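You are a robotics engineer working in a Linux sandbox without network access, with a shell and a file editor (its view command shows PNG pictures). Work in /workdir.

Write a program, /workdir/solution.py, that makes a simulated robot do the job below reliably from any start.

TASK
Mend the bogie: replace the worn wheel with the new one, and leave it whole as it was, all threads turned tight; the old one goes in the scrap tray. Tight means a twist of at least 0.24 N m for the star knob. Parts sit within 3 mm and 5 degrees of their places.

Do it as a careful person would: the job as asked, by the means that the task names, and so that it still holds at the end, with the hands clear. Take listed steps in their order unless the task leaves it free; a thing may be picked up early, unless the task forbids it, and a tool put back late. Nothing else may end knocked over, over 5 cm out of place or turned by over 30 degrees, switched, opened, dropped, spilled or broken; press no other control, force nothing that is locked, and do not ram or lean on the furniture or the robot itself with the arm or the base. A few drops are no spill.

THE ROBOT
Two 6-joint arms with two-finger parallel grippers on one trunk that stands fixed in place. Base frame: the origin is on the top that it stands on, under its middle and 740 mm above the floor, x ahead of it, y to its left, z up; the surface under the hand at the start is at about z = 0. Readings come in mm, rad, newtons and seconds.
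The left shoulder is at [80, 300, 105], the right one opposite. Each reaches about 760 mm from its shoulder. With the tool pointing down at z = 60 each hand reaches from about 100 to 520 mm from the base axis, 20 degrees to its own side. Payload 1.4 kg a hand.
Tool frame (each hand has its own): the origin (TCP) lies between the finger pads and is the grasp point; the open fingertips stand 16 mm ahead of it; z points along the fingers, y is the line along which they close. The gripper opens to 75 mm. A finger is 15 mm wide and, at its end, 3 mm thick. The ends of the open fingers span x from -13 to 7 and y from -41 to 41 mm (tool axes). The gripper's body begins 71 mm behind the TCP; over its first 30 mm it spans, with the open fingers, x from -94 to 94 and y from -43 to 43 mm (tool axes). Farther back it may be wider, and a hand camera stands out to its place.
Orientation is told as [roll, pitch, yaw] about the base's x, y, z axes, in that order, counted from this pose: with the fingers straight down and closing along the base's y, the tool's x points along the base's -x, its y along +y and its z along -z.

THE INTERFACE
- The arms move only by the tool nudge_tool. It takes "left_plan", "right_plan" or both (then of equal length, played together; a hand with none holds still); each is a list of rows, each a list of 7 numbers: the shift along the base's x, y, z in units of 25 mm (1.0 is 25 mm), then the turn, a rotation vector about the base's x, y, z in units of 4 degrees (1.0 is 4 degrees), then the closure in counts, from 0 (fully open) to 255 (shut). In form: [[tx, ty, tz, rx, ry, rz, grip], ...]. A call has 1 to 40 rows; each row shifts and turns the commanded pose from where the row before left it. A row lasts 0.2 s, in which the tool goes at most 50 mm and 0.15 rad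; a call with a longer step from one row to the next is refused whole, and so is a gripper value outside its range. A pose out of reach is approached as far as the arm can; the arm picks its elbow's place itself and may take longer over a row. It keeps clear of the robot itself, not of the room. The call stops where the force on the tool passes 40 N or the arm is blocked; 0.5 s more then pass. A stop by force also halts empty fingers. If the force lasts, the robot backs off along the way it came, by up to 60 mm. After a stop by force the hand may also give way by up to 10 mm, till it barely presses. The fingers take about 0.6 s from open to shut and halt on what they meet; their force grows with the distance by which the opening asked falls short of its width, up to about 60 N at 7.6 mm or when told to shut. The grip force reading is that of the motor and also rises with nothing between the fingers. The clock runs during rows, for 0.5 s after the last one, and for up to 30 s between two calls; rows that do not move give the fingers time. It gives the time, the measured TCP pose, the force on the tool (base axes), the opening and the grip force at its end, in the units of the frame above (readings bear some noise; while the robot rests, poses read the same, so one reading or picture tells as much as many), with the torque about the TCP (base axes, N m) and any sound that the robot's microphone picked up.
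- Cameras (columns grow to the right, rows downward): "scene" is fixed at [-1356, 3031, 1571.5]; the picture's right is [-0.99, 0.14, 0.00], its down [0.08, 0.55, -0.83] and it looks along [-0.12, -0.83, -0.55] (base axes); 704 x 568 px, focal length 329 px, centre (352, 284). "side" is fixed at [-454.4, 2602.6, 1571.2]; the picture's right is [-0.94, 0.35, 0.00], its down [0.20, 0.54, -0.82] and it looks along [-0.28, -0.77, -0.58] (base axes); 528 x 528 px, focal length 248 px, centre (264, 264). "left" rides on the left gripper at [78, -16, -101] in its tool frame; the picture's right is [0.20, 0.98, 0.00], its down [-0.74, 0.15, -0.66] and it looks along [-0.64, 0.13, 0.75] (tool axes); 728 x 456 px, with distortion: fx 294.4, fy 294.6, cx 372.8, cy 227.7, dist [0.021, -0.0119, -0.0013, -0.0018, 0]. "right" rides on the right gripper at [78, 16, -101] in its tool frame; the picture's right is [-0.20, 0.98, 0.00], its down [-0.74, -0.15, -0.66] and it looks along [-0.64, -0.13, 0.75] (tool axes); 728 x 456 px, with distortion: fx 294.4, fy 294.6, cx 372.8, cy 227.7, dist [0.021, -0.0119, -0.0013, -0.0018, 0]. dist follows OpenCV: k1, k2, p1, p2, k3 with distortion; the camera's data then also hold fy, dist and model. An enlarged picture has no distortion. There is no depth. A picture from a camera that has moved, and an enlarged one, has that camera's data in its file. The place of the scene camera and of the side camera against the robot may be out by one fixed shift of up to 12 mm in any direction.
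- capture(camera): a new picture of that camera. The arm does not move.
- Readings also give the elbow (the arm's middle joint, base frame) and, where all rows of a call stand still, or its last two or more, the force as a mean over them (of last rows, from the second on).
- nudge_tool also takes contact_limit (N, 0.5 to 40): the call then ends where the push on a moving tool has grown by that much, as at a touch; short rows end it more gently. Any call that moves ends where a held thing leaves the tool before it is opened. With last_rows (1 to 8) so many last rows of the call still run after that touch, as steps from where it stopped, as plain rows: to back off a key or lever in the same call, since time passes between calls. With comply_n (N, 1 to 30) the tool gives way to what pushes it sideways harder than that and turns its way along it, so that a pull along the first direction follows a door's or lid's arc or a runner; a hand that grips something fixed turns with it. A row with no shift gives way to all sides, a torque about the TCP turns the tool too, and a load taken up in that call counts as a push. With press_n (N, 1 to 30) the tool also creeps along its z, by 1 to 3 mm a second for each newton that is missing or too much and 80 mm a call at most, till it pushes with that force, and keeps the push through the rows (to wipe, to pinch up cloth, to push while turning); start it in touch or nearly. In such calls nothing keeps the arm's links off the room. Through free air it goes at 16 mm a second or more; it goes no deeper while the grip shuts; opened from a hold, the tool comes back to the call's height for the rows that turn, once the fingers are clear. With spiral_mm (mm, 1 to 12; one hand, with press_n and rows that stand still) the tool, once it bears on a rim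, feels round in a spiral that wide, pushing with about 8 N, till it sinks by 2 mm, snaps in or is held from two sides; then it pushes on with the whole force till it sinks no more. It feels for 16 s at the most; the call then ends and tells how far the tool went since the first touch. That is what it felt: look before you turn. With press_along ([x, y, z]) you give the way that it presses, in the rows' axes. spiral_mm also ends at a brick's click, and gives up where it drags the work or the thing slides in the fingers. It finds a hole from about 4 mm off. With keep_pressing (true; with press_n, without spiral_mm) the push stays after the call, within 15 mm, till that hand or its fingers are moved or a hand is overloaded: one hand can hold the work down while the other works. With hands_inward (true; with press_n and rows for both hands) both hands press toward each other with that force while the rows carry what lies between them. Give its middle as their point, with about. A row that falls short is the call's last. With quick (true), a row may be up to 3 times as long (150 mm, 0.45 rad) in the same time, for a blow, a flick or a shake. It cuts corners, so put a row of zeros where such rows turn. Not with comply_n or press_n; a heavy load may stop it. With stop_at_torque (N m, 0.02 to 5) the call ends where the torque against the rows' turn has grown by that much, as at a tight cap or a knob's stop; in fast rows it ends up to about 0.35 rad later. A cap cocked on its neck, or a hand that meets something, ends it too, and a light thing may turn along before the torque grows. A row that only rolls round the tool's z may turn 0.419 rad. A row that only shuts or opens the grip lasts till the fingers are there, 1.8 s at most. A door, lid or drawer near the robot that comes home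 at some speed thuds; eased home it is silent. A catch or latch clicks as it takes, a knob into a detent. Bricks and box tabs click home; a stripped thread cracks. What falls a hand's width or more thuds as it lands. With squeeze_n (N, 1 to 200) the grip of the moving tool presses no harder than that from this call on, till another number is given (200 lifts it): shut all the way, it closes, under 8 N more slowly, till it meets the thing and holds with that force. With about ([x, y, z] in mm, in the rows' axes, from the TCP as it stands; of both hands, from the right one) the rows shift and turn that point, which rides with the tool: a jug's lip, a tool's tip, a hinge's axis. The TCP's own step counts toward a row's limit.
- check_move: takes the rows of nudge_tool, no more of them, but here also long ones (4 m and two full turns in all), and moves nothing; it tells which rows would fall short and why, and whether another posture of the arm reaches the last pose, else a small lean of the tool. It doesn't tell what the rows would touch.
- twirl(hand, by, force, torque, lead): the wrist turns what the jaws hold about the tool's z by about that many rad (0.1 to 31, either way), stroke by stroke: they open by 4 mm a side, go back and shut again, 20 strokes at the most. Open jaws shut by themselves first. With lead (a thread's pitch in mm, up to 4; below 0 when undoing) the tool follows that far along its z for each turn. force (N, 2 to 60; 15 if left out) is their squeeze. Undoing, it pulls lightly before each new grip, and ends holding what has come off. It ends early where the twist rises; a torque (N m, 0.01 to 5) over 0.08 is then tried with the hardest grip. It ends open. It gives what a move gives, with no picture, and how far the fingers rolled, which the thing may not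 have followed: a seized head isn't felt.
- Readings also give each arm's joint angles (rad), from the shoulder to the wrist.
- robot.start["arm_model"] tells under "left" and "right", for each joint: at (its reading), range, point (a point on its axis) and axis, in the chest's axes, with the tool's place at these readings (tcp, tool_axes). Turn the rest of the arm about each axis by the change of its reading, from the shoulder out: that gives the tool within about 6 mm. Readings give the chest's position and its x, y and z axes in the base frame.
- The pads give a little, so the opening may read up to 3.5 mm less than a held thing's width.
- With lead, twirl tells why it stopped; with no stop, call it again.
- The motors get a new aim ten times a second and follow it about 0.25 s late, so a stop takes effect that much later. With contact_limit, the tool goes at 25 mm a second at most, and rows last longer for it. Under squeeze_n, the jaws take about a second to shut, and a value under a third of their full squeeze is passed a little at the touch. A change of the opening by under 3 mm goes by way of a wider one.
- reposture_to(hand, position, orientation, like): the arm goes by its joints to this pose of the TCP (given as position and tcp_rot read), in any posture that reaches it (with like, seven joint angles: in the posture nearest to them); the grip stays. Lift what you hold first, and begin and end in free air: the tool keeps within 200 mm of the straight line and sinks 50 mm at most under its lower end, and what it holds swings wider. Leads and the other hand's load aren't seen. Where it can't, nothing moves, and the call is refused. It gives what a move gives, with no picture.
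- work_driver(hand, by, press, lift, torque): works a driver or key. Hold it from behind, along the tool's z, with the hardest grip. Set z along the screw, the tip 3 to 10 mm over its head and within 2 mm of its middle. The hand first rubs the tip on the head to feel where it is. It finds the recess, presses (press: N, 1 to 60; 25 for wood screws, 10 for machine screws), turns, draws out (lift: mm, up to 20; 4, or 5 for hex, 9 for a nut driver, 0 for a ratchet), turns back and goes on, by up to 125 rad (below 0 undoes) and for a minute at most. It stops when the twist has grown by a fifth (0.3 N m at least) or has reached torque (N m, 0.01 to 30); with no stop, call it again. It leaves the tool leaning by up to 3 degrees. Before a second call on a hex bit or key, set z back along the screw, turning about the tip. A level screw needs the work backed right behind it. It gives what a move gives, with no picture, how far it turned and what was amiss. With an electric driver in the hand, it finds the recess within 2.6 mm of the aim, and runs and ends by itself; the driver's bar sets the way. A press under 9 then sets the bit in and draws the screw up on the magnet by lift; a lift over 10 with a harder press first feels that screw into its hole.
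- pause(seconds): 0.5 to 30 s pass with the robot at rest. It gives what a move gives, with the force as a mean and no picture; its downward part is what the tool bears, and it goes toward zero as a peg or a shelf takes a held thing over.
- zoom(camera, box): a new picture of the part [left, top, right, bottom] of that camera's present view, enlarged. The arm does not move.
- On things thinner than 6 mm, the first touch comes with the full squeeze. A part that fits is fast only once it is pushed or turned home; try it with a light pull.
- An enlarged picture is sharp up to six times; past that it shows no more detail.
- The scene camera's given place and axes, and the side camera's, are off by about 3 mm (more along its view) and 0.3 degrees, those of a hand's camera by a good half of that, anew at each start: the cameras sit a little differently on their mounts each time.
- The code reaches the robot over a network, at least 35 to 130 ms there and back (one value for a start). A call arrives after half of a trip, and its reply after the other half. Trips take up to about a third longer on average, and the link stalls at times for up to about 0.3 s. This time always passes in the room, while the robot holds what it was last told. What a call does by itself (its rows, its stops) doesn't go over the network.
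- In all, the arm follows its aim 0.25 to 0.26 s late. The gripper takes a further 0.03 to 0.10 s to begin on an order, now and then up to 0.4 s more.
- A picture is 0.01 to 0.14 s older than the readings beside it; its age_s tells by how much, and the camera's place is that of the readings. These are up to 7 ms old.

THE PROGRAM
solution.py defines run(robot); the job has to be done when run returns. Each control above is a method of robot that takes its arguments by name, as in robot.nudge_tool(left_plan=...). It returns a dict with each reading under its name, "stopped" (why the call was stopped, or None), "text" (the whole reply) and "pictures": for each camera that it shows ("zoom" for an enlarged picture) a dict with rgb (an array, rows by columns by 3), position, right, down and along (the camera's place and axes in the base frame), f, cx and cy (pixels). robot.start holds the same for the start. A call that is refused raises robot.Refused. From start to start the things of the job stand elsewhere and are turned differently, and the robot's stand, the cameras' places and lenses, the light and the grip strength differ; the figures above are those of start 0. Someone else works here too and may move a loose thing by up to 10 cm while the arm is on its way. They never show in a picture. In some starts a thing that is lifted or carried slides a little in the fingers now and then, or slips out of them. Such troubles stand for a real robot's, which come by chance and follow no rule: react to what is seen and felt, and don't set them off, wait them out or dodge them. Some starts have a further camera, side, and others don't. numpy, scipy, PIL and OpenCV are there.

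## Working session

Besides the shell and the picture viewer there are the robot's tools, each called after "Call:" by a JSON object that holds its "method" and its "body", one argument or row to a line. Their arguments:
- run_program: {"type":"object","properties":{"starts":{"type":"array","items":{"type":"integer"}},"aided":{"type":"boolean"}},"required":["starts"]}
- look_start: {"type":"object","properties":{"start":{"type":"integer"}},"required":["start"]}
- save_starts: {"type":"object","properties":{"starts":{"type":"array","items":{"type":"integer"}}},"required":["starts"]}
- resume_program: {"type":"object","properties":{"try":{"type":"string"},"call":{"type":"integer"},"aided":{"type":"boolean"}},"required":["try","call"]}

Start 0 reads:
clock: 0.0
left_position: [398.4, 293.2, 113.1]
left_tcp_rot: [-0.014, 0.009, 0.009]
left_ft_force: [-0.3, -0.4, -0.6]
left_ft_torque: [-0.01, -0.02, -0.01]
left_width: 75.0
left_gripper_force: 0.0
left_joint angles: [0.01, 0.44, 0.0, 1.337, 1.374, 1.557, 0.019]
left_elbow: [192.0, 298.0, 344.1]
right_position: [398.9, -293.5, 121.7]
right_tcp_rot: [0.014, 0.015, -0.005]
right_ft_force: [0.1, -0.8, 0.2]
right_ft_torque: [0.01, 0.0, -0.01]
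right_width: 75.0
right_gripper_force: 0.1
right_joint angles: [0.01, 0.452, 0.0, 1.286, 1.421, 1.557, 0.016]
right_elbow: [195.0, -299.1, 343.0]
chest position: [0.0, 0.2, 105.0]
chest axes: [[1.0, 0.0, 0.0], [0.0, 1.0, 0.0], [0.0, 0.0, 1.0]]
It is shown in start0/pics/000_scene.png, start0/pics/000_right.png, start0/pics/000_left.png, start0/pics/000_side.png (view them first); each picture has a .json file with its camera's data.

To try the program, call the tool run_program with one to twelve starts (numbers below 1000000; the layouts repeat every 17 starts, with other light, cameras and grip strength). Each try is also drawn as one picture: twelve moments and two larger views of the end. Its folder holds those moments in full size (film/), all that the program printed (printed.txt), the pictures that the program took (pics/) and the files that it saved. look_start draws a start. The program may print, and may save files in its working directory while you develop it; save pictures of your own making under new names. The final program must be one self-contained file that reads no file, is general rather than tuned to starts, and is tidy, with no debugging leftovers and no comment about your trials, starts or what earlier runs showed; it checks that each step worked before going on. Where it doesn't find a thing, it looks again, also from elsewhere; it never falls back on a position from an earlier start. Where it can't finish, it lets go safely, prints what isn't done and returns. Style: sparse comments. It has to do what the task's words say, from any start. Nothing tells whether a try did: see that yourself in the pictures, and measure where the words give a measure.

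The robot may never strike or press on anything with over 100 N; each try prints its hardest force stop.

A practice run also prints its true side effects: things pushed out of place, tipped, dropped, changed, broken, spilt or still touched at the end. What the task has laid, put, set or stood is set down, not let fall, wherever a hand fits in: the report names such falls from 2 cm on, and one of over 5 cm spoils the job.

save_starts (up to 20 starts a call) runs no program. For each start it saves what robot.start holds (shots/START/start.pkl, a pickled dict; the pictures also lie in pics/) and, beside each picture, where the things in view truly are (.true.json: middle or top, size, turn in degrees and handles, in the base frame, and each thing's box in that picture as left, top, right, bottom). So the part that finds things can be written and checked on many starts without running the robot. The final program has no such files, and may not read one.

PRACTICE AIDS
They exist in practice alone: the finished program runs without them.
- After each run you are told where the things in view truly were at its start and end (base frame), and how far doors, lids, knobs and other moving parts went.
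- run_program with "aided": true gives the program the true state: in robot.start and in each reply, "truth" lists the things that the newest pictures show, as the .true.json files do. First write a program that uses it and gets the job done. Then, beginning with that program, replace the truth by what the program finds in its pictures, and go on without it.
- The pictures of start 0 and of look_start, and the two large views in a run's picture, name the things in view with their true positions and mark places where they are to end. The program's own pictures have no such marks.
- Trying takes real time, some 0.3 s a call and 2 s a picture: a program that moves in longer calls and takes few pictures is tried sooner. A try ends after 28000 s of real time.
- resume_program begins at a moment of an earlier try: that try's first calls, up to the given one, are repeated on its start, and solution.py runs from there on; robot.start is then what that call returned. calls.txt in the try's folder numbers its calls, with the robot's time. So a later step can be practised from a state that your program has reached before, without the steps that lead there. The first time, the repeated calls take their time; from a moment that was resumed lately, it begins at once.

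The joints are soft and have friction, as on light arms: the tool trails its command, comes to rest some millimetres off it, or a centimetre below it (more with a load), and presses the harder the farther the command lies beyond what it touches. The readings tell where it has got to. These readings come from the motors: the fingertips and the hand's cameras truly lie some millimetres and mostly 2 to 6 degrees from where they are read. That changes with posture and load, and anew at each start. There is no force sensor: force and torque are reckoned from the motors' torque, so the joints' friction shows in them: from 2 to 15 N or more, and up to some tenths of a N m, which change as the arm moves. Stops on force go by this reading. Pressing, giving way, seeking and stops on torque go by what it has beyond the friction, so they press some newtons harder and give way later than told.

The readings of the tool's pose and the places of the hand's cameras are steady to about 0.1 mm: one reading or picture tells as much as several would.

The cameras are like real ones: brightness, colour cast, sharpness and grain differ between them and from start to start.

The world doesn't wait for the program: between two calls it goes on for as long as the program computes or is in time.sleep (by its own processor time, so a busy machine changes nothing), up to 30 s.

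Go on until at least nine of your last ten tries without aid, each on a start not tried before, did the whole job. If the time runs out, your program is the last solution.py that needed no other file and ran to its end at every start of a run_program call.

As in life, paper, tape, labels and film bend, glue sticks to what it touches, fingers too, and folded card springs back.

```bash
cd /workdir; ls -laR . | head -50; nproc; free -g; python3 -c "import sys, numpy, scipy, cv2, PIL; print(sys.version, numpy.__version__, scipy.__version__, cv2.__version__, PIL.__version__)"; pip list 2>/dev/null
```

```text
.:
total 16
drwxr-xr-x  4 agent agent 4096 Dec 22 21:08 .
drwxr-xr-x 22 root  root  4096 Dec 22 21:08 ..
drwxr-xr-x  2 agent agent 4096 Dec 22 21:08 pics
drwxr-xr-x  3 agent agent 4096 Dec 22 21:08 start0

./pics:
total 8
drwxr-xr-x 2 agent agent 4096 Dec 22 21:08 .
drwxr-xr-x 4 agent agent 4096 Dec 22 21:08 ..

./start0:
total 12
drwxr-xr-x 3 agent agent 4096 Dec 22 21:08 .
drwxr-xr-x 4 agent agent 4096 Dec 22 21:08 ..
drwxr-xr-x 2 agent agent 4096 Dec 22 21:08 pics

./start0/pics:
total 1932
drwxr-xr-x 2 agent agent   4096 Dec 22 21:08 .
drwxr-xr-x 3 agent agent   4096 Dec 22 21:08 ..
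-rw-r--r-- 1 agent agent    275 Jan  1  1970 000_left.json
-rw-r--r-- 1 agent agent 486318 Jan  1  1970 000_left.png
-rw-r--r-- 1 agent agent    275 Jan  1  1970 000_right.json
-rw-r--r-- 1 agent agent 474410 Jan  1  1970 000_right.png
-rw-r--r-- 1 agent agent    199 Jan  1  1970 000_scene.json
-rw-r--r-- 1 agent agent 545676 Jan  1  1970 000_scene.png
-rw-r--r-- 1 agent agent    198 Jan  1  1970 000_side.json
-rw-r--r-- 1 agent agent 441102 Jan  1  1970 000_side.png
2
               total        used        free      shared  buff/cache   available
Mem:               3           0           3           0           0           3
Swap:              0           0           0
3.13.15 (main, Aug  5 2026, 12:25:43) [GCC 15.3.0] 2.3.5 1.16.1 4.12.0 12.3.0
```

View /workdir/start0/pics/000_scene.png

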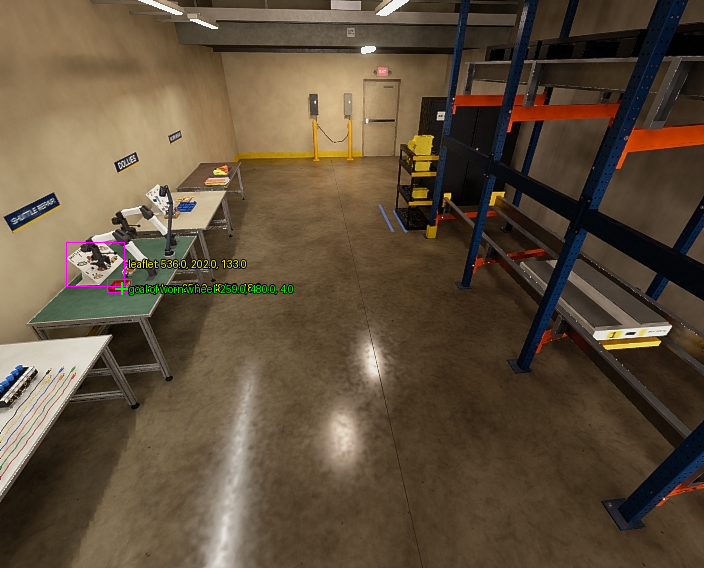

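View /workdir/start0/pics/000_right.png

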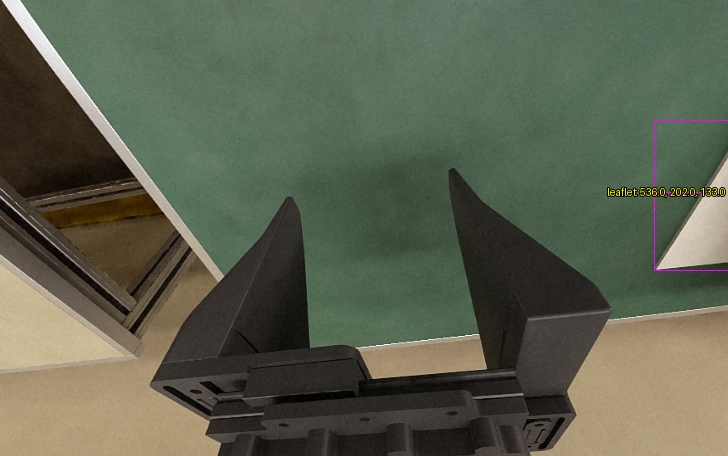

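View /workdir/start0/pics/000_left.png

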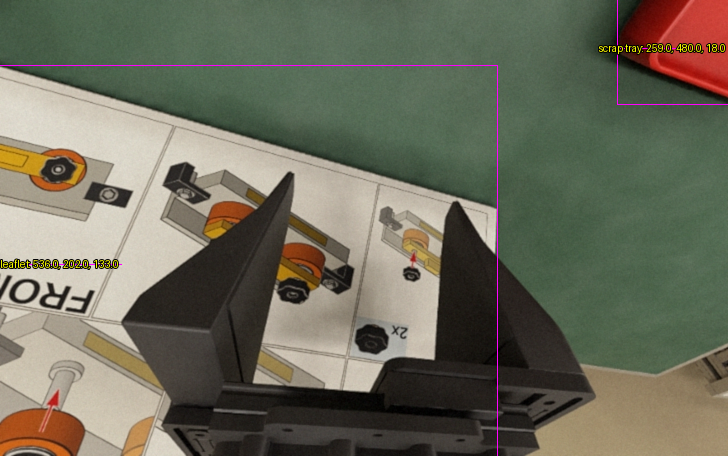

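View /workdir/start0/pics/000_side.png

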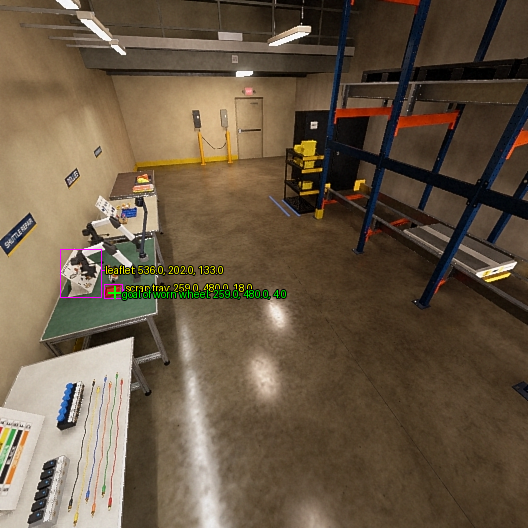

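Call:
{"method": "save_starts", "body": {
  "starts": [0,1,2,3,4,5,6,7,8,9,10,11,12,13,14,15,16]
}}

```text
shots/0: start.pkl, pics/000_scene.true.json, pics/000_right.true.json, pics/000_left.true.json, pics/000_side.true.json
shots/1: start.pkl, pics/000_scene.true.json, pics/000_right.true.json, pics/000_left.true.json, pics/000_side.true.json
shots/2: start.pkl, pics/000_scene.true.json, pics/000_right.true.json, pics/000_left.true.json, pics/000_side.true.json
shots/3: start.pkl, pics/000_scene.true.json, pics/000_right.true.json, pics/000_left.true.json, pics/000_side.true.json
shots/4: start.pkl, pics/000_scene.true.json, pics/000_right.true.json, pics/000_left.true.json, pics/000_side.true.json
shots/5: start.pkl, pics/000_scene.true.json, pics/000_right.true.json, pics/000_left.true.json, pics/000_side.true.json
shots/6: start.pkl, pics/000_scene.true.json, pics/000_right.true.json, pics/000_left.true.json, pics/000_side.true.json
shots/7: start.pkl, pics/000_scene.true.json, pics/000_right.true.json, pics/000_left.true.json, pics/000_side.true.json
shots/8: start.pkl, pics/000_scene.true.json, pics/000_right.true.json, pics/000_left.true.json, pics/000_side.true.json
shots/9: start.pkl, pics/000_scene.true.json, pics/000_right.true.json, pics/000_left.true.json, pics/000_side.true.json
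shots/10: start.pkl, pics/000_scene.true.json, pics/000_right.true.json, pics/000_left.true.json, pics/000_side.true.json
shots/11: start.pkl, pics/000_scene.true.json, pics/000_right.true.json, pics/000_left.true.json, pics/000_side.true.json
shots/12: start.pkl, pics/000_scene.true.json, pics/000_right.true.json, pics/000_left.true.json, pics/000_side.true.json
shots/13: start.pkl, pics/000_scene.true.json, pics/000_right.true.json, pics/000_left.true.json, pics/000_side.true.json
shots/14: start.pkl, pics/000_scene.true.json, pics/000_right.true.json, pics/000_left.true.json, pics/000_side.true.json
shots/15: start.pkl, pics/000_scene.true.json, pics/000_right.true.json, pics/000_left.true.json, pics/000_side.true.json
start 16: the simulator could not run this start; take another
```

```bash
cd /workdir; cat start0/pics/*.json
```

```text
{"position": [321.2, 277.1, 214.3], "right": [-0.2106, 0.9775, -0.0119], "down": [0.7426, 0.1679, 0.6483], "along": [0.6357, 0.1277, -0.7612], "f": 294.4, "cx": 372.8, "cy": 227.7, "fy": 294.6, "dist": [0.021, -0.0119, -0.0013, -0.0018, 0], "model": "radial", "age_s": 0.026}{"position": [323.3, -278.2, 223.6], "right": [0.2084, 0.978, 0.0091], "down": [0.7483, -0.1655, 0.6424], "along": [0.6297, -0.1271, -0.7663], "f": 294.4, "cx": 372.8, "cy": 227.7, "fy": 294.6, "dist": [0.021, -0.0119, -0.0013, -0.0018, 0], "model": "radial", "age_s": 0.032}{"position": [-1356.0, 3031.0, 1571.5], "right": [-0.9904, 0.1385, 0.0], "down": [0.0763, 0.5456, -0.8346], "along": [-0.1156, -0.8265, -0.5509], "f": 329.4, "cx": 352.0, "cy": 284.0, "age_s": 0.119}{"position": [-454.4, 2602.6, 1571.2], "right": [-0.9374, 0.3482, 0.0], "down": [0.2012, 0.5416, -0.8162], "along": [-0.2842, -0.7652, -0.5777], "f": 247.7, "cx": 264.0, "cy": 264.0, "age_s": 0.113}
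```

```bash
cd /workdir; ls shots/0 shots/0/pics; for f in shots/0/pics/*.true.json; do echo $f; cat $f; echo; done; python3 -c "
import pickle
d=pickle.load(open('shots/0/start.pkl','rb'))
for k,v in d.items():
    if k=='pictures':
        for c,p in v.items(): print(c,{a:(b if a!='rgb' else b.shape) for a,b in p.items()})
    else: print(k,repr(v))
"
```

```text
shots/0:
pics
start.pkl

shots/0/pics:
000_left.json
000_left.png
000_left.true.json
000_right.json
000_right.png
000_right.true.json
000_scene.json
000_scene.png
000_scene.true.json
000_side.json
000_side.png
000_side.true.json
shots/0/pics/000_left.true.json
{"time_s": 0.0, "things": [{"name": "scrap tray", "top": [259.0, 480.0, 4.0], "size": [124.0, 124.0], "yaw": -90.0}, {"name": "leaflet", "centre": [536.0, 202.0, 133.0], "size": [420.0, 193.0, 265.0], "yaw": -93.0, "tilt": 0, "foot_top_z": [0.0, 265.0], "box": [-5, 65, 497, 463]}, {"name": "scrap tray", "centre": [259.0, 480.0, 18.0], "size": [130.0, 130.0, 35.0], "yaw": -90.0, "tilt": 0, "foot_top_z": [0.0, 35.0], "box": [617, -8, 746, 104]}]}
shots/0/pics/000_right.true.json
{"time_s": 0.0, "things": [{"name": "scrap tray", "top": [259.0, 480.0, 4.0], "size": [124.0, 124.0], "yaw": -90.0}, {"name": "leaflet", "centre": [536.0, 202.0, 133.0], "size": [420.0, 193.0, 265.0], "yaw": -93.0, "tilt": 0, "foot_top_z": [0.0, 265.0], "box": [654, 120, 747, 270]}, {"name": "scrap tray", "centre": [259.0, 480.0, 18.0], "size": [130.0, 130.0, 35.0], "yaw": -90.0, "tilt": 0, "foot_top_z": [0.0, 35.0]}]}
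shots/0/pics/000_scene.true.json
{"time_s": 0.0, "things": [{"name": "scrap tray", "top": [259.0, 480.0, 4.0], "size": [124.0, 124.0], "yaw": -90.0}, {"name": "leaflet", "centre": [536.0, 202.0, 133.0], "size": [420.0, 193.0, 265.0], "yaw": -93.0, "tilt": 0, "foot_top_z": [0.0, 265.0], "box": [66, 242, 124, 286]}, {"name": "scrap tray", "centre": [259.0, 480.0, 18.0], "size": [130.0, 130.0, 35.0], "yaw": -90.0, "tilt": 0, "foot_top_z": [0.0, 35.0], "box": [107, 279, 131, 292]}]}
shots/0/pics/000_side.true.json
{"time_s": 0.0, "things": [{"name": "scrap tray", "top": [259.0, 480.0, 4.0], "size": [124.0, 124.0], "yaw": -90.0}, {"name": "leaflet", "centre": [536.0, 202.0, 133.0], "size": [420.0, 193.0, 265.0], "yaw": -93.0, "tilt": 0, "foot_top_z": [0.0, 265.0], "box": [60, 249, 101, 297]}, {"name": "scrap tray", "centre": [259.0, 480.0, 18.0], "size": [130.0, 130.0, 35.0], "yaw": -90.0, "tilt": 0, "foot_top_z": [0.0, 35.0], "box": [104, 284, 122, 298]}]}
stopped None
text 'clock: 0.0\nleft_position: [398.4, 293.2, 113.1]\nleft_tcp_rot: [-0.014, 0.009, 0.009]\nleft_ft_force: [-0.3, -0.4, -0.6]\nleft_ft_torque: [-0.01, -0.02, -0.01]\nleft_width: 75.0\nleft_gripper_force: 0.0\nleft_joint angles: [0.01, 0.44, 0.0, 1.337, 1.374, 1.557, 0.019]\nleft_elbow: [192.0, 298.0, 344.1]\nright_position: [398.9, -293.5, 121.7]\nright_tcp_rot: [0.014, 0.015, -0.005]\nright_ft_force: [0.1, -0.8, 0.2]\nright_ft_torque: [0.01, 0.0, -0.01]\nright_width: 75.0\nright_gripper_force: 0.1\nright_joint angles: [0.01, 0.452, 0.0, 1.286, 1.421, 1.557, 0.016]\nright_elbow: [195.0, -299.1, 343.0]\nchest position: [0.0, 0.2, 105.0]\nchest axes: [[1.0, 0.0, 0.0], [0.0, 1.0, 0.0], [0.0, 0.0, 1.0]]'
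clock 0.0
left_position [398.4, 293.2, 113.1]
left_tcp_rot [-0.014, 0.009, 0.009]
left_ft_force [-0.3, -0.4, -0.6]
left_ft_torque [-0.01, -0.02, -0.01]
left_width 75.0
left_gripper_force 0.0
left_joint angles [0.01, 0.44, 0.0, 1.337, 1.374, 1.557, 0.019]
left_elbow [192.0, 298.0, 344.1]
right_position [398.9, -293.5, 121.7]
right_tcp_rot [0.014, 0.015, -0.005]
right_ft_force [0.1, -0.8, 0.2]
right_ft_torque [0.01, 0.0, -0.01]
right_width 75.0
right_gripper_force 0.1
right_joint angles [0.01, 0.452, 0.0, 1.286, 1.421, 1.557, 0.016]
right_elbow [195.0, -299.1, 343.0]
chest position [0.0, 0.2, 105.0]
chest axes [[1.0, 0.0, 0.0], [0.0, 1.0, 0.0], [0.0, 0.0, 1.0]]
scene {'position': array([-1356. ,  3031. ,  1571.5]), 'right': array([-0.9904,  0.1385,  0.    ]), 'down': array([ 0.0763,  0.5456, -0.8346]), 'along': array([-0.1156, -0.8265, -0.5509]), 'f': 329.4, 'cx': 352.0, 'cy': 284.0, 'age_s': 0.119, 'rgb': (568, 704, 3)}
right {'position': array([ 323.3, -278.2,  223.6]), 'right': array([0.2084, 0.978 , 0.0091]), 'down': array([ 0.7483, -0.1655,  0.6424]), 'along': array([ 0.6297, -0.1271, -0.7663]), 'f': 294.4, 'cx': 372.8, 'cy': 227.7, 'fy': 294.6, 'dist': array([ 0.021 , -0.0119, -0.0013, -0.0018,  0.    ]), 'model': 'radial', 'age_s': 0.032, 'rgb': (456, 728, 3)}
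left {'position': array([321.2, 277.1, 214.3]), 'right': array([-0.2106,  0.9775, -0.0119]), 'down': array([0.7426, 0.1679, 0.6483]), 'along': array([ 0.6357,  0.1277, -0.7612]), 'f': 294.4, 'cx': 372.8, 'cy': 227.7, 'fy': 294.6, 'dist': array([ 0.021 , -0.0119, -0.0013, -0.0018,  0.    ]), 'model': 'radial', 'age_s': 0.026, 'rgb': (456, 728, 3)}
side {'position': array([-454.4, 2602.6, 1571.2]), 'right': array([-0.9374,  0.3482,  0.    ]), 'down': array([ 0.2012,  0.5416, -0.8162]), 'along': array([-0.2842, -0.7652, -0.5777]), 'f': 247.7, 'cx': 264.0, 'cy': 264.0, 'age_s': 0.113, 'rgb': (528, 528, 3)}
arm_model {'left': {'at': [0.01117, 0.43912, 0.0, 1.3364, 1.3741, 1.55753, 0.0192], 'range': [[-2.58309, 3.01942], [-1.53589, 2.05949], [0.0, 0.0], [0.03491, 3.05433], [-1.53589, 1.53589], [0.03491, 3.10669], [-2.05949, 2.05949]], 'point': [[60.0, 300.0, -40.9], [80.0, 299.8, 0.0], [80.0, 299.8, 0.0], [192.2, 298.5, 239.0], [444.3, 295.7, 247.9], [483.2, 295.3, 173.6], [443.4, 295.2, 138.6]], 'axis': [[0.0, 0.0, -1.0], [0.0112, 0.9999, 0.0], [0.0, 0.0, 0.0], [0.0112, 0.9999, 0.0], [0.0112, 0.9999, 0.0], [0.9999, -0.0112, -0.0081], [0.0082, 0.0133, 0.9999]], 'slides': [False, False, False, False, False, False, False], 'tcp': [398.3, 293.2, 8.0], 'tool_axes': [[-0.9999, -0.0081, 0.0083], [-0.0082, 0.9999, -0.0132], [-0.0082, -0.0133, -0.9999]]}, 'right': {'at': [0.01012, 0.45169, 0.0, 1.28561, 1.42052, 1.55718, 0.01518], 'range': [[-2.58309, 3.01942], [-1.53589, 2.05949], [0.0, 0.0], [0.03491, 3.05433], [-1.53589, 1.53589], [0.03491, 3.10669], [-2.05949, 2.05949]], 'point': [[60.0, -300.0, -40.9], [80.0, -299.8, 0.0], [80.0, -299.8, 0.0], [195.2, -298.6, 237.6], [446.8, -296.1, 256.1], [485.1, -295.7, 181.5], [445.0, -295.6, 146.9]], 'axis': [[0.0, 0.0, 1.0], [-0.0101, 1.0,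 0.0], [0.0, 0.0, 0.0], [-0.0101, 1.0, 0.0], [-0.0101, 1.0, 0.0], [-0.9998, -0.0101, 0.0162], [-0.0163, 0.0135, -0.9998]], 'slides': [False, False, False, False, False, False, False], 'tcp': [398.9, -293.6, 16.6], 'tool_axes': [[-0.9999, 0.0052, 0.0164], [0.0054, 0.9999, 0.0134], [-0.0163, 0.0135, -0.9998]]}}
```

```bash
cd /workdir; python3 -c "
import json,glob
for s in range(16):
    seen={}
    for f in glob.glob(f'shots/{s}/pics/*.true.json'):
        d=json.load(open(f))
        for t in (d if isinstance(d,list) else d.get('things',[])):
            seen[t['name']]={k:v for k,v in t.items() if k not in('name','box')}
    print(s)
    for k,v in seen.items(): print('   ',k,v)
"
```

```text
0
    scrap tray {'centre': [259.0, 480.0, 18.0], 'size': [130.0, 130.0, 35.0], 'yaw': -90.0, 'tilt': 0, 'foot_top_z': [0.0, 35.0]}
    leaflet {'centre': [536.0, 202.0, 133.0], 'size': [420.0, 193.0, 265.0], 'yaw': -93.0, 'tilt': 0, 'foot_top_z': [0.0, 265.0]}
1
    leaflet {'centre': [495.0, 206.0, 133.0], 'size': [420.0, 193.0, 265.0], 'yaw': -106.0, 'tilt': 0, 'foot_top_z': [0.0, 265.0]}
    scrap tray {'centre': [259.0, 530.0, 18.0], 'size': [130.0, 130.0, 35.0], 'yaw': -90.0, 'tilt': 0, 'foot_top_z': [0.0, 35.0]}
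2
    wheel {'centre': [25.0, 109.0, 13.0], 'size': [52.0, 52.0, 26.0], 'yaw': -112.0, 'tilt': 0, 'foot_top_z': [0.0, 26.0]}
    wheel guard {'centre': [400.0, 91.0, 65.0], 'size': [140.0, 26.0, 26.0], 'yaw': -180.0, 'tilt': 0, 'foot_top_z': [52.0, 78.0]}
    star knob {'centre': [352.0, 91.0, 70.0], 'size': [34.0, 34.0, 17.0], 'yaw': -180.0, 'tilt': 0, 'foot_top_z': [62.0, 79.0]}
    worn wheel {'centre': [352.0, 91.0, 38.0], 'size': [52.0, 52.0, 26.0], 'yaw': 180.0, 'tilt': 0, 'foot_top_z': [25.0, 51.0]}
    scrap tray {'centre': [680.0, 91.0, 18.0], 'size': [130.0, 130.0, 35.0], 'yaw': -180.0, 'tilt': 0, 'foot_top_z': [0.0, 35.0]}
    leaflet {'centre': [427.0, -123.0, 133.0], 'size': [420.0, 193.0, 265.0], 'yaw': -171.0, 'tilt': 0, 'foot_top_z': [0.0, 265.0]}
3
    scrap tray {'centre': [309.0, 430.0, 18.0], 'size': [130.0, 130.0, 35.0], 'yaw': -90.0, 'tilt': 0, 'foot_top_z': [0.0, 35.0]}
    leaflet {'centre': [579.0, 105.0, 133.0], 'size': [420.0, 193.0, 265.0], 'yaw': -83.0, 'tilt': 0, 'foot_top_z': [0.0, 265.0]}
4
    wheel {'centre': [430.0, 199.0, 13.0], 'size': [52.0, 52.0, 26.0], 'yaw': 34.0, 'tilt': 0, 'foot_top_z': [0.0, 26.0]}
    scrap tray {'centre': [309.0, 430.0, 18.0], 'size': [130.0, 130.0, 35.0], 'yaw': -90.0, 'tilt': 0, 'foot_top_z': [0.0, 35.0]}
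    leaflet {'centre': [638.0, 241.0, 133.0], 'size': [420.0, 193.0, 265.0], 'yaw': -83.0, 'tilt': 0, 'foot_top_z': [0.0, 265.0]}
5
    scrap tray {'centre': [259.0, 430.0, 18.0], 'size': [130.0, 130.0, 35.0], 'yaw': -90.0, 'tilt': 0, 'foot_top_z': [0.0, 35.0]}
    leaflet {'centre': [577.0, 137.0, 133.0], 'size': [420.0, 193.0, 265.0], 'yaw': -91.0, 'tilt': 0, 'foot_top_z': [0.0, 265.0]}
6
    wheel {'centre': [159.0, -167.0, 13.0], 'size': [52.0, 52.0, 26.0], 'yaw': -30.0, 'tilt': 0, 'foot_top_z': [0.0, 26.0]}
    worn wheel {'centre': [309.0, 102.0, 38.0], 'size': [52.0, 52.0, 26.0], 'yaw': -90.0, 'tilt': 0, 'foot_top_z': [25.0, 51.0]}
    scrap tray {'centre': [309.0, 430.0, 18.0], 'size': [130.0, 130.0, 35.0], 'yaw': -90.0, 'tilt': 0, 'foot_top_z': [0.0, 35.0]}
    leaflet {'centre': [575.0, 214.0, 133.0], 'size': [420.0, 193.0, 265.0], 'yaw': -80.0, 'tilt': 0, 'foot_top_z': [0.0, 265.0]}
7
    wheel {'centre': [323.0, -197.0, 13.0], 'size': [52.0, 52.0, 26.0], 'yaw': -62.0, 'tilt': 0, 'foot_top_z': [0.0, 26.0]}
    wheel guard {'centre': [309.0, 150.0, 65.0], 'size': [140.0, 26.0, 26.0], 'yaw': -90.0, 'tilt': 0, 'foot_top_z': [52.0, 78.0]}
    scrap tray {'centre': [309.0, 430.0, 18.0], 'size': [130.0, 130.0, 35.0], 'yaw': -90.0, 'tilt': 0, 'foot_top_z': [0.0, 35.0]}
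    leaflet {'centre': [514.0, 141.0, 133.0], 'size': [420.0, 193.0, 265.0], 'yaw': -90.0, 'tilt': 0, 'foot_top_z': [0.0, 265.0]}
8
    wheel {'centre': [394.0, 169.0, 38.0], 'size': [52.0, 52.0, 26.0], 'yaw': -135.0, 'tilt': 0, 'foot_top_z': [25.0, 51.0]}
    wheel guard {'centre': [360.0, 135.0, 65.0], 'size': [140.0, 26.0, 26.0], 'yaw': -135.0, 'tilt': 0, 'foot_top_z': [52.0, 78.0]}
    star knob {'centre': [394.0, 169.0, 70.0], 'size': [34.0, 34.0, 17.0], 'yaw': -135.0, 'tilt': 0, 'foot_top_z': [62.0, 79.0]}
    scrap tray {'centre': [558.0, 333.0, 18.0], 'size': [130.0, 130.0, 35.0], 'yaw': -135.0, 'tilt': 0, 'foot_top_z': [0.0, 35.0]}
    leaflet {'centre': [638.0, 0.0, 133.0], 'size': [420.0, 193.0, 265.0], 'yaw': -147.0, 'tilt': 0, 'foot_top_z': [0.0, 265.0]}
9
    wheel {'centre': [259.0, 248.0, 38.0], 'size': [52.0, 52.0, 26.0], 'yaw': -90.0, 'tilt': 0, 'foot_top_z': [25.0, 51.0]}
    wheel guard {'centre': [259.0, 200.0, 65.0], 'size': [140.0, 26.0, 26.0], 'yaw': -90.0, 'tilt': 0, 'foot_top_z': [52.0, 78.0]}
    star knob {'centre': [259.0, 152.0, 70.0], 'size': [34.0, 34.0, 17.0], 'yaw': -90.0, 'tilt': 0, 'foot_top_z': [62.0, 79.0]}
    worn wheel {'centre': [259.0, 152.0, 38.0], 'size': [52.0, 52.0, 26.0], 'yaw': -90.0, 'tilt': 0, 'foot_top_z': [25.0, 51.0]}
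    scrap tray {'centre': [259.0, 480.0, 18.0], 'size': [130.0, 130.0, 35.0], 'yaw': -90.0, 'tilt': 0, 'foot_top_z': [0.0, 35.0]}
    leaflet {'centre': [496.0, 166.0, 133.0], 'size': [420.0, 193.0, 265.0], 'yaw': -72.0, 'tilt': 0, 'foot_top_z': [0.0, 265.0]}
10
    scrap tray {'centre': [259.0, 430.0, 18.0], 'size': [130.0, 130.0, 35.0], 'yaw': -90.0, 'tilt': 0, 'foot_top_z': [0.0, 35.0]}
    leaflet {'centre': [519.0, 17.0, 133.0], 'size': [420.0, 193.0, 265.0], 'yaw': -89.0, 'tilt': 0, 'foot_top_z': [0.0, 265.0]}
11
    wheel {'centre': [309.0, 298.0, 38.0], 'size': [52.0, 52.0, 26.0], 'yaw': -90.0, 'tilt': 0, 'foot_top_z': [25.0, 51.0]}
    wheel guard {'centre': [309.0, 250.0, 65.0], 'size': [140.0, 26.0, 26.0], 'yaw': -90.0, 'tilt': 0, 'foot_top_z': [52.0, 78.0]}
    star knob {'centre': [309.0, 298.0, 70.0], 'size': [34.0, 34.0, 17.0], 'yaw': -90.0, 'tilt': 0, 'foot_top_z': [62.0, 79.0]}
    scrap tray {'centre': [309.0, 530.0, 18.0], 'size': [130.0, 130.0, 35.0], 'yaw': -90.0, 'tilt': 0, 'foot_top_z': [0.0, 35.0]}
    leaflet {'centre': [570.0, 316.0, 133.0], 'size': [420.0, 193.0, 265.0], 'yaw': -103.0, 'tilt': 0, 'foot_top_z': [0.0, 265.0]}
12
    wheel {'centre': [418.0, -126.0, 13.0], 'size': [52.0, 52.0, 26.0], 'yaw': -4.0, 'tilt': 0, 'foot_top_z': [0.0, 26.0]}
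    scrap tray {'centre': [309.0, 430.0, 18.0], 'size': [130.0, 130.0, 35.0], 'yaw': -90.0, 'tilt': 0, 'foot_top_z': [0.0, 35.0]}
    leaflet {'centre': [583.0, 262.0, 133.0], 'size': [420.0, 193.0, 265.0], 'yaw': -90.0, 'tilt': 0, 'foot_top_z': [0.0, 265.0]}
13
    scrap tray {'centre': [209.0, 430.0, 18.0], 'size': [130.0, 130.0, 35.0], 'yaw': -90.0, 'tilt': 0, 'foot_top_z': [0.0, 35.0]}
    leaflet {'centre': [494.0, 202.0, 133.0], 'size': [420.0, 193.0, 265.0], 'yaw': -83.0, 'tilt': 0, 'foot_top_z': [0.0, 265.0]}
14
    wheel {'centre': [275.0, 62.0, 13.0], 'size': [52.0, 52.0, 26.0], 'yaw': -157.0, 'tilt': 0, 'foot_top_z': [0.0, 26.0]}
    wheel guard {'centre': [309.0, 250.0, 65.0], 'size': [140.0, 26.0, 26.0], 'yaw': -90.0, 'tilt': 0, 'foot_top_z': [52.0, 78.0]}
    star knob {'centre': [309.0, 298.0, 70.0], 'size': [34.0, 34.0, 17.0], 'yaw': -90.0, 'tilt': 0, 'foot_top_z': [62.0, 79.0]}
    scrap tray {'centre': [309.0, 530.0, 18.0], 'size': [130.0, 130.0, 35.0], 'yaw': -90.0, 'tilt': 0, 'foot_top_z': [0.0, 35.0]}
    leaflet {'centre': [577.0, 147.0, 133.0], 'size': [420.0, 193.0, 265.0], 'yaw': -74.0, 'tilt': 0, 'foot_top_z': [0.0, 265.0]}
15
    wheel {'centre': [309.0, 248.0, 38.0], 'size': [52.0, 52.0, 26.0], 'yaw': -90.0, 'tilt': 0, 'foot_top_z': [25.0, 51.0]}
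    scrap tray {'centre': [309.0, 480.0, 18.0], 'size': [130.0, 130.0, 35.0], 'yaw': -90.0, 'tilt': 0, 'foot_top_z': [0.0, 35.0]}
    leaflet {'centre': [570.0, 230.0, 133.0], 'size': [420.0, 193.0, 265.0], 'yaw': -101.0, 'tilt': 0, 'foot_top_z': [0.0, 265.0]}
```

```bash
cd /workdir; mkdir -p dev; cat > dev/montage.py <<'E'
import sys
from PIL import Image, ImageDraw
def montage(files,out,cols=2,w=728,labels=None):
    ims=[Image.open(f).convert('RGB') if isinstance(f,str) else Image.fromarray(f) for f in files]
    ims=[i.resize((w,int(i.height*w/i.width)),Image.LANCZOS) for i in ims]
    h=max(i.height for i in ims)
    rows=(len(ims)+cols-1)//cols
    M=Image.new('RGB',(cols*w,rows*h))
    d=ImageDraw.Draw(M)
    for k,i in enumerate(ims):
        M.paste(i,((k%cols)*w,(k//cols)*h))
        t=labels[k] if labels else (files[k] if isinstance(files[k],str) else str(k))
        d.rectangle([(k%cols)*w,(k//cols)*h,(k%cols)*w+6*len(t)+4,(k//cols)*h+12],fill=(0,0,0))
        d.text(((k%cols)*w+2,(k//cols)*h),t,fill=(255,255,0))
    M.save(out)
if __name__=='__main__':
    montage(sys.argv[4:],sys.argv[1],int(sys.argv[2]),int(sys.argv[3]))
E
python3 dev/montage.py pics/m_scene.png 4 500 $(for s in $(seq 0 15); do echo shots/$s/pics/000_scene.png; done)
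python3 dev/montage.py pics/m_left.png 4 500 $(for s in $(seq 0 15); do echo shots/$s/pics/000_left.png; done)
python3 dev/montage.py pics/m_right.png 4 500 $(for s in $(seq 0 15); do echo shots/$s/pics/000_right.png; done)
python3 dev/montage.py pics/m_side.png 4 500 $(for s in $(seq 0 15); do echo shots/$s/pics/000_side.png; done)
python3 -c "
import pickle
for s in range(16):
    d=pickle.load(open(f'shots/{s}/start.pkl','rb'))
    print(s,d['left_position'],d['left_tcp_rot'],d['right_position'],d['right_tcp_rot'],d['chest position'])
    for c,p in d['pictures'].items(): print('    ',c,p['position'],p['along'],p['f'],p['cx'],p['cy'],p['rgb'].shape,p.get('dist'))
"
```

```text
0 [398.4, 293.2, 113.1] [-0.014, 0.009, 0.009] [398.9, -293.5, 121.7] [0.014, 0.015, -0.005] [0.0, 0.2, 105.0]
     scene [-1356.   3031.   1571.5] [-0.1156 -0.8265 -0.5509] 329.4 352.0 284.0 (568, 704, 3) None
     right [ 323.3 -278.2  223.6] [ 0.6297 -0.1271 -0.7663] 294.4 372.8 227.7 (456, 728, 3) [ 0.021  -0.0119 -0.0013 -0.0018  0.    ]
     left [321.2 277.1 214.3] [ 0.6357  0.1277 -0.7612] 294.4 372.8 227.7 (456, 728, 3) [ 0.021  -0.0119 -0.0013 -0.0018  0.    ]
     side [-454.4 2602.6 1571.2] [-0.2842 -0.7652 -0.5777] 247.7 264.0 264.0 (528, 528, 3) None
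1 [397.8, 294.3, 127.8] [-0.012, -0.004, 0.007] [396.3, -294.5, 125.7] [0.014, 0.021, 0.021] [0.3, -0.1, 105.0]
     scene [-903.7 4034.6 1048.5] [-0.2381 -0.9287 -0.2843] 414.9 352.0 284.0 (568, 704, 3) None
     right [ 320.9 -281.5  227.6] [ 0.6301 -0.1087 -0.7689] 294.4 372.8 227.7 (456, 728, 3) [ 0.021  -0.0119 -0.0013 -0.0018  0.    ]
     left [318.8 278.7 228.2] [ 0.6451  0.1289 -0.7532] 294.4 372.8 227.7 (456, 728, 3) [ 0.021  -0.0119 -0.0013 -0.0018  0.    ]
     side [-4139.1 -1888.5   943. ] [ 0.4897  0.795  -0.358 ] 264.9 264.0 264.0 (528, 528, 3) None
2 [398.4, 294.1, 103.7] [-0.012, 0.007, 0.011] [397.8, -293.7, 123.1] [0.014, 0.014, -0.009] [-0.0, -0.1, 104.9]
     scene [-1519.2  1024.3  1560.4] [ 0.7458  0.1796 -0.6415] 290.7 352.0 284.0 (568, 704, 3) None
     right [ 322.  -278.7  224.8] [ 0.6313 -0.1285 -0.7649] 294.4 372.8 227.7 (456, 728, 3) [ 0.021  -0.0119 -0.0013 -0.0018  0.    ]
     left [321.2 279.3 205.1] [ 0.6366  0.1298 -0.7602] 294.4 372.8 227.7 (456, 728, 3) [ 0.021  -0.0119 -0.0013 -0.0018  0.    ]
     side [  27.1 -252.2 1558.8] [ 0.264   0.5827 -0.7686] 365.6 264.0 264.0 (528, 528, 3) None
3 [397.2, 293.9, 112.6] [-0.014, 0.011, 0.005] [397.7, -294.1, 121.0] [0.01, 0.021, -0.005] [0.1, 0.0, 105.0]
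     scene [-1486.1 -2019.9  1484.9] [ 0.0191  0.8314 -0.5554] 264.1 352.0 284.0 (568, 704, 3) None
     right [ 321.9 -279.2  223.2] [ 0.6263 -0.1271 -0.7691] 294.4 372.8 227.7 (456, 728, 3) [ 0.021  -0.0119 -0.0013 -0.0018  0.    ]
     left [320.5 279.7 214.2] [ 0.6339  0.1268 -0.763 ] 294.4 372.8 227.7 (456, 728, 3) [ 0.021  -0.0119 -0.0013 -0.0018  0.    ]
     side [-464.5 2654.9 1485. ] [-0.2987 -0.7834 -0.545 ] 262.1 264.0 264.0 (528, 528, 3) None
4 [399.1, 294.1, 113.5] [-0.012, 0.005, 0.01] [398.2, -293.8, 121.3] [0.012, 0.021, -0.008] [-0.0, 0.2, 105.1]
     scene [-1541.8  3432.5   486.9] [-0.0423 -0.9853 -0.1653] 362.8 352.0 284.0 (568, 704, 3) None
     right [ 322.5 -278.2  223.6] [ 0.6265 -0.1307 -0.7683] 294.4 372.8 227.7 (456, 728, 3) [ 0.021  -0.0119 -0.0013 -0.0018  0.    ]
     left [322.5 278.6 214.7] [ 0.6381  0.1287 -0.7591] 294.4 372.8 227.7 (456, 728, 3) [ 0.021  -0.0119 -0.0013 -0.0018  0.    ]
     side [ -125.2 -1785.6   486.4] [-0.2419  0.9464 -0.2138] 221.5 264.0 264.0 (528, 528, 3) None
5 [397.7, 293.6, 115.5] [-0.015, 0.01, 0.01] [398.1, -293.5, 123.1] [0.016, 0.014, -0.005] [0.1, -0.0, 104.9]
     scene [ -780.3 -2071.1   731.4] [-0.0532  0.947  -0.3167] 238.3 352.0 284.0 (568, 704, 3) None
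     right [ 321.9 -278.1  224.9] [ 0.6299 -0.1252 -0.7665] 294.4 372.8 227.7 (456, 728, 3) [ 0.021  -0.0119 -0.0013 -0.0018  0.    ]
     left [321.1 277.6 216.9] [ 0.6333  0.1279 -0.7632] 294.4 372.8 227.7 (456, 728, 3) [ 0.021  -0.0119 -0.0013 -0.0018  0.    ]
     side [-1867.8 -2321.2   732.4] [ 0.0884  0.968  -0.2348] 221.5 264.0 264.0 (528, 528, 3) None
6 [398.7, 293.8, 113.0] [-0.014, 0.007, 0.005] [398.7, -293.3, 121.4] [0.014, 0.016, -0.007] [0.0, 0.1, 104.9]
     scene [ -176.3 -2203.1   550.2] [-0.3207  0.9258 -0.2004] 331.8 352.0 284.0 (568, 704, 3) None
     right [ 322.6 -278.5  223.3] [ 0.6308 -0.1263 -0.7655] 294.4 372.8 227.7 (456, 728, 3) [ 0.021  -0.0119 -0.0013 -0.0018  0.    ]
     left [321.9 279.  214.3] [ 0.6387  0.1262 -0.7591] 294.4 372.8 227.7 (456, 728, 3) [ 0.021  -0.0119 -0.0013 -0.0018  0.    ]
     side [-2528.6 -2168.8  1098.7] [ 0.1658  0.9012 -0.4005] 221.5 264.0 264.0 (528, 528, 3) None
7 [397.3, 293.5, 114.2] [-0.014, 0.005, 0.007] [398.9, -293.9, 120.8] [0.014, 0.017, -0.005] [0.0, 0.0, 105.1]
     scene [-1070.5  2896.1  1556.7] [-0.148  -0.8301 -0.5376] 360.6 352.0 284.0 (568, 704, 3) None
     right [ 322.7 -279.1  222.8] [ 0.6291 -0.125  -0.7672] 294.4 372.8 227.7 (456, 728, 3) [ 0.021  -0.0119 -0.0013 -0.0018  0.    ]
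     left [320.9 278.9 215.2] [ 0.6379  0.1276 -0.7595] 294.4 372.8 227.7 (456, 728, 3) [ 0.021  -0.0119 -0.0013 -0.0018  0.    ]
     side [-1868.5 -1996.   1556.5] [ 0.0782  0.8244 -0.5605] 221.5 264.0 264.0 (528, 528, 3) None
8 [398.0, 293.0, 106.0] [-0.012, 0.009, 0.005] [398.2, -293.0, 120.6] [0.016, 0.021, -0.009] [-0.1, 0.0, 105.1]
     scene [-5536.3  1138.3  1520.8] [ 0.9119  0.2259 -0.3427] 558.0 352.0 284.0 (568, 704, 3) None
     right [ 322.3 -277.3  223.2] [ 0.6268 -0.1262 -0.7688] 294.4 372.8 227.7 (456, 728, 3) [ 0.021  -0.0119 -0.0013 -0.0018  0.    ]
     left [321.8 277.2 207.4] [ 0.6362  0.1275 -0.7608] 294.4 372.8 227.7 (456, 728, 3) [ 0.021  -0.0119 -0.0013 -0.0018  0.    ]
     side [-289.4 4884.4  668.4] [-0.4879 -0.8202 -0.2988] 228.1 264.0 264.0 (528, 528, 3) None
9 [307.5, 294.0, 133.0] [-0.016, 0.005, 0.009] [399.0, -294.2, 121.5] [0.01, 0.018, -0.009] [0.0, 0.2, 104.9]
     scene [-1025.2 -2028.2  1241.3] [-0.0292  0.8623 -0.5056] 238.8 352.0 284.0 (568, 704, 3) None
     right [ 322.7 -279.   223.3] [ 0.6303 -0.1296 -0.7655] 294.4 372.8 227.7 (456, 728, 3) [ 0.021  -0.0119 -0.0013 -0.0018  0.    ]
     left [230.8 279.6 233.9] [ 0.6393  0.128  -0.7582] 294.4 372.8 227.7 (456, 728, 3) [ 0.021  -0.0119 -0.0013 -0.0018  0.    ]
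     side [ 122.  2601.6  559.3] [-0.4603 -0.8583 -0.2266] 234.2 264.0 264.0 (528, 528, 3) None
10 [396.9, 294.1, 115.1] [-0.014, 0.007, 0.009] [398.4, -294.3, 121.8] [0.014, 0.017, -0.005] [-0.0, -0.0, 104.9]
     scene [-1731.   4136.6   881. ] [-0.035  -0.9696 -0.2422] 472.8 352.0 284.0 (568, 704, 3) None
     right [ 322.3 -279.2  224. ] [ 0.6286 -0.1258 -0.7675] 294.4 372.8 227.7 (456, 728, 3) [ 0.021  -0.0119 -0.0013 -0.0018  0.    ]
     left [321.  278.9 216.1] [ 0.6365  0.1294 -0.7603] 294.4 372.8 227.7 (456, 728, 3) [ 0.021  -0.0119 -0.0013 -0.0018  0.    ]
     side [ -870.6 -2784.   1302.4] [-0.1782  0.9006 -0.3965] 287.5 264.0 264.0 (528, 528, 3) None
11 [397.2, 292.9, 113.6] [-0.014, 0.01, 0.005] [398.8, -293.9, 122.6] [0.012, 0.012, -0.005] [0.1, -0.1, 104.8]
     scene [-394.3 3199.2 1346.2] [-0.3098 -0.8416 -0.4425] 355.8 352.0 284.0 (568, 704, 3) None
     right [ 322.5 -278.7  224.1] [ 0.6334 -0.1282 -0.7631] 294.4 372.8 227.7 (456, 728, 3) [ 0.021  -0.0119 -0.0013 -0.0018  0.    ]
     left [321.3 277.7 215.4] [ 0.6346  0.1248 -0.7627] 294.4 372.8 227.7 (456, 728, 3) [ 0.021  -0.0119 -0.0013 -0.0018  0.    ]
     side [-4414.2 -1240.9  1345. ] [ 0.5498  0.6294 -0.5491] 276.3 264.0 264.0 (528, 528, 3) None
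12 [398.0, 293.3, 113.3] [-0.012, 0.007, 0.007] [397.8, -294.5, 121.6] [0.01, 0.019, -0.007] [0.1, 0.1, 105.0]
     scene [-1751.2  3391.3   502.2] [-0.0018 -0.9838 -0.1795] 361.5 352.0 284.0 (568, 704, 3) None
     right [ 322.3 -279.5  223.3] [ 0.6271 -0.129  -0.7683] 294.4 372.8 227.7 (456, 728, 3) [ 0.021  -0.0119 -0.0013 -0.0018  0.    ]
     left [320.7 278.7 214.5] [ 0.6368  0.1284 -0.7603] 294.4 372.8 227.7 (456, 728, 3) [ 0.021  -0.0119 -0.0013 -0.0018  0.    ]
     side [-1707.4  4131.4   615.8] [-0.0209 -0.9854 -0.1692] 341.4 264.0 264.0 (528, 528, 3) None
13 [388.4, 219.5, 139.4] [-0.014, 0.006, -0.009] [397.9, -293.9, 121.5] [0.014, 0.021, -0.011] [-0.1, -0.1, 104.9]
     scene [ -917.3 -1812.1  1589.8] [-0.0766  0.7543 -0.6521] 251.2 352.0 284.0 (568, 704, 3) None
     right [ 322.6 -279.1  223.6] [ 0.6253 -0.1279 -0.7699] 294.4 372.8 227.7 (456, 728, 3) [ 0.021  -0.0119 -0.0013 -0.0018  0.    ]
     left [310.9 206.4 240.6] [ 0.6381  0.1179 -0.7608] 294.4 372.8 227.7 (456, 728, 3) [ 0.021  -0.0119 -0.0013 -0.0018  0.    ]
     side [-3970.1  2263.5  1589.8] [ 0.3748 -0.6656 -0.6454] 278.2 264.0 264.0 (528, 528, 3) None
14 [394.8, 293.5, 114.9] [-0.011, 0.021, 0.007] [398.1, -294.1, 121.1] [0.014, 0.019, -0.005] [0.1, -0.0, 105.0]
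     scene [ -560.3 -1589.8  1585.3] [-0.1062  0.7128 -0.6933] 242.0 352.0 284.0 (568, 704, 3) None
     right [ 322.6 -278.4  222.9] [ 0.6282 -0.1261 -0.7678] 294.4 372.8 227.7 (456, 728, 3) [ 0.021  -0.0119 -0.0013 -0.0018  0.    ]
     left [319.3 276.9 216.8] [ 0.6264  0.1301 -0.7686] 294.4 372.8 227.7 (456, 728, 3) [ 0.021  -0.0119 -0.0013 -0.0018  0.    ]
     side [ 163.8 -889.6 1584. ] [-0.3113  0.5073 -0.8036] 224.3 264.0 264.0 (528, 528, 3) None
15 [395.8, 292.9, 116.2] [-0.018, 0.016, 0.007] [398.5, -293.6, 121.4] [0.014, 0.019, -0.003] [-0.0, 0.1, 105.0]
     scene [-1233.5  3714.2   651.8] [-0.1121 -0.9736 -0.1989] 402.5 352.0 284.0 (568, 704, 3) None
     right [ 322.2 -278.8  223.6] [ 0.6278 -0.1258 -0.7682] 294.4 372.8 227.7 (456, 728, 3) [ 0.021  -0.0119 -0.0013 -0.0018  0.    ]
     left [320.6 278.2 218.2] [ 0.6295  0.1243 -0.767 ] 294.4 372.8 227.7 (456, 728, 3) [ 0.021  -0.0119 -0.0013 -0.0018  0.    ]
     side [-363.7 2793.4 1120.3] [-0.2889 -0.8551 -0.4305] 230.1 264.0 264.0 (528, 528, 3) None
```

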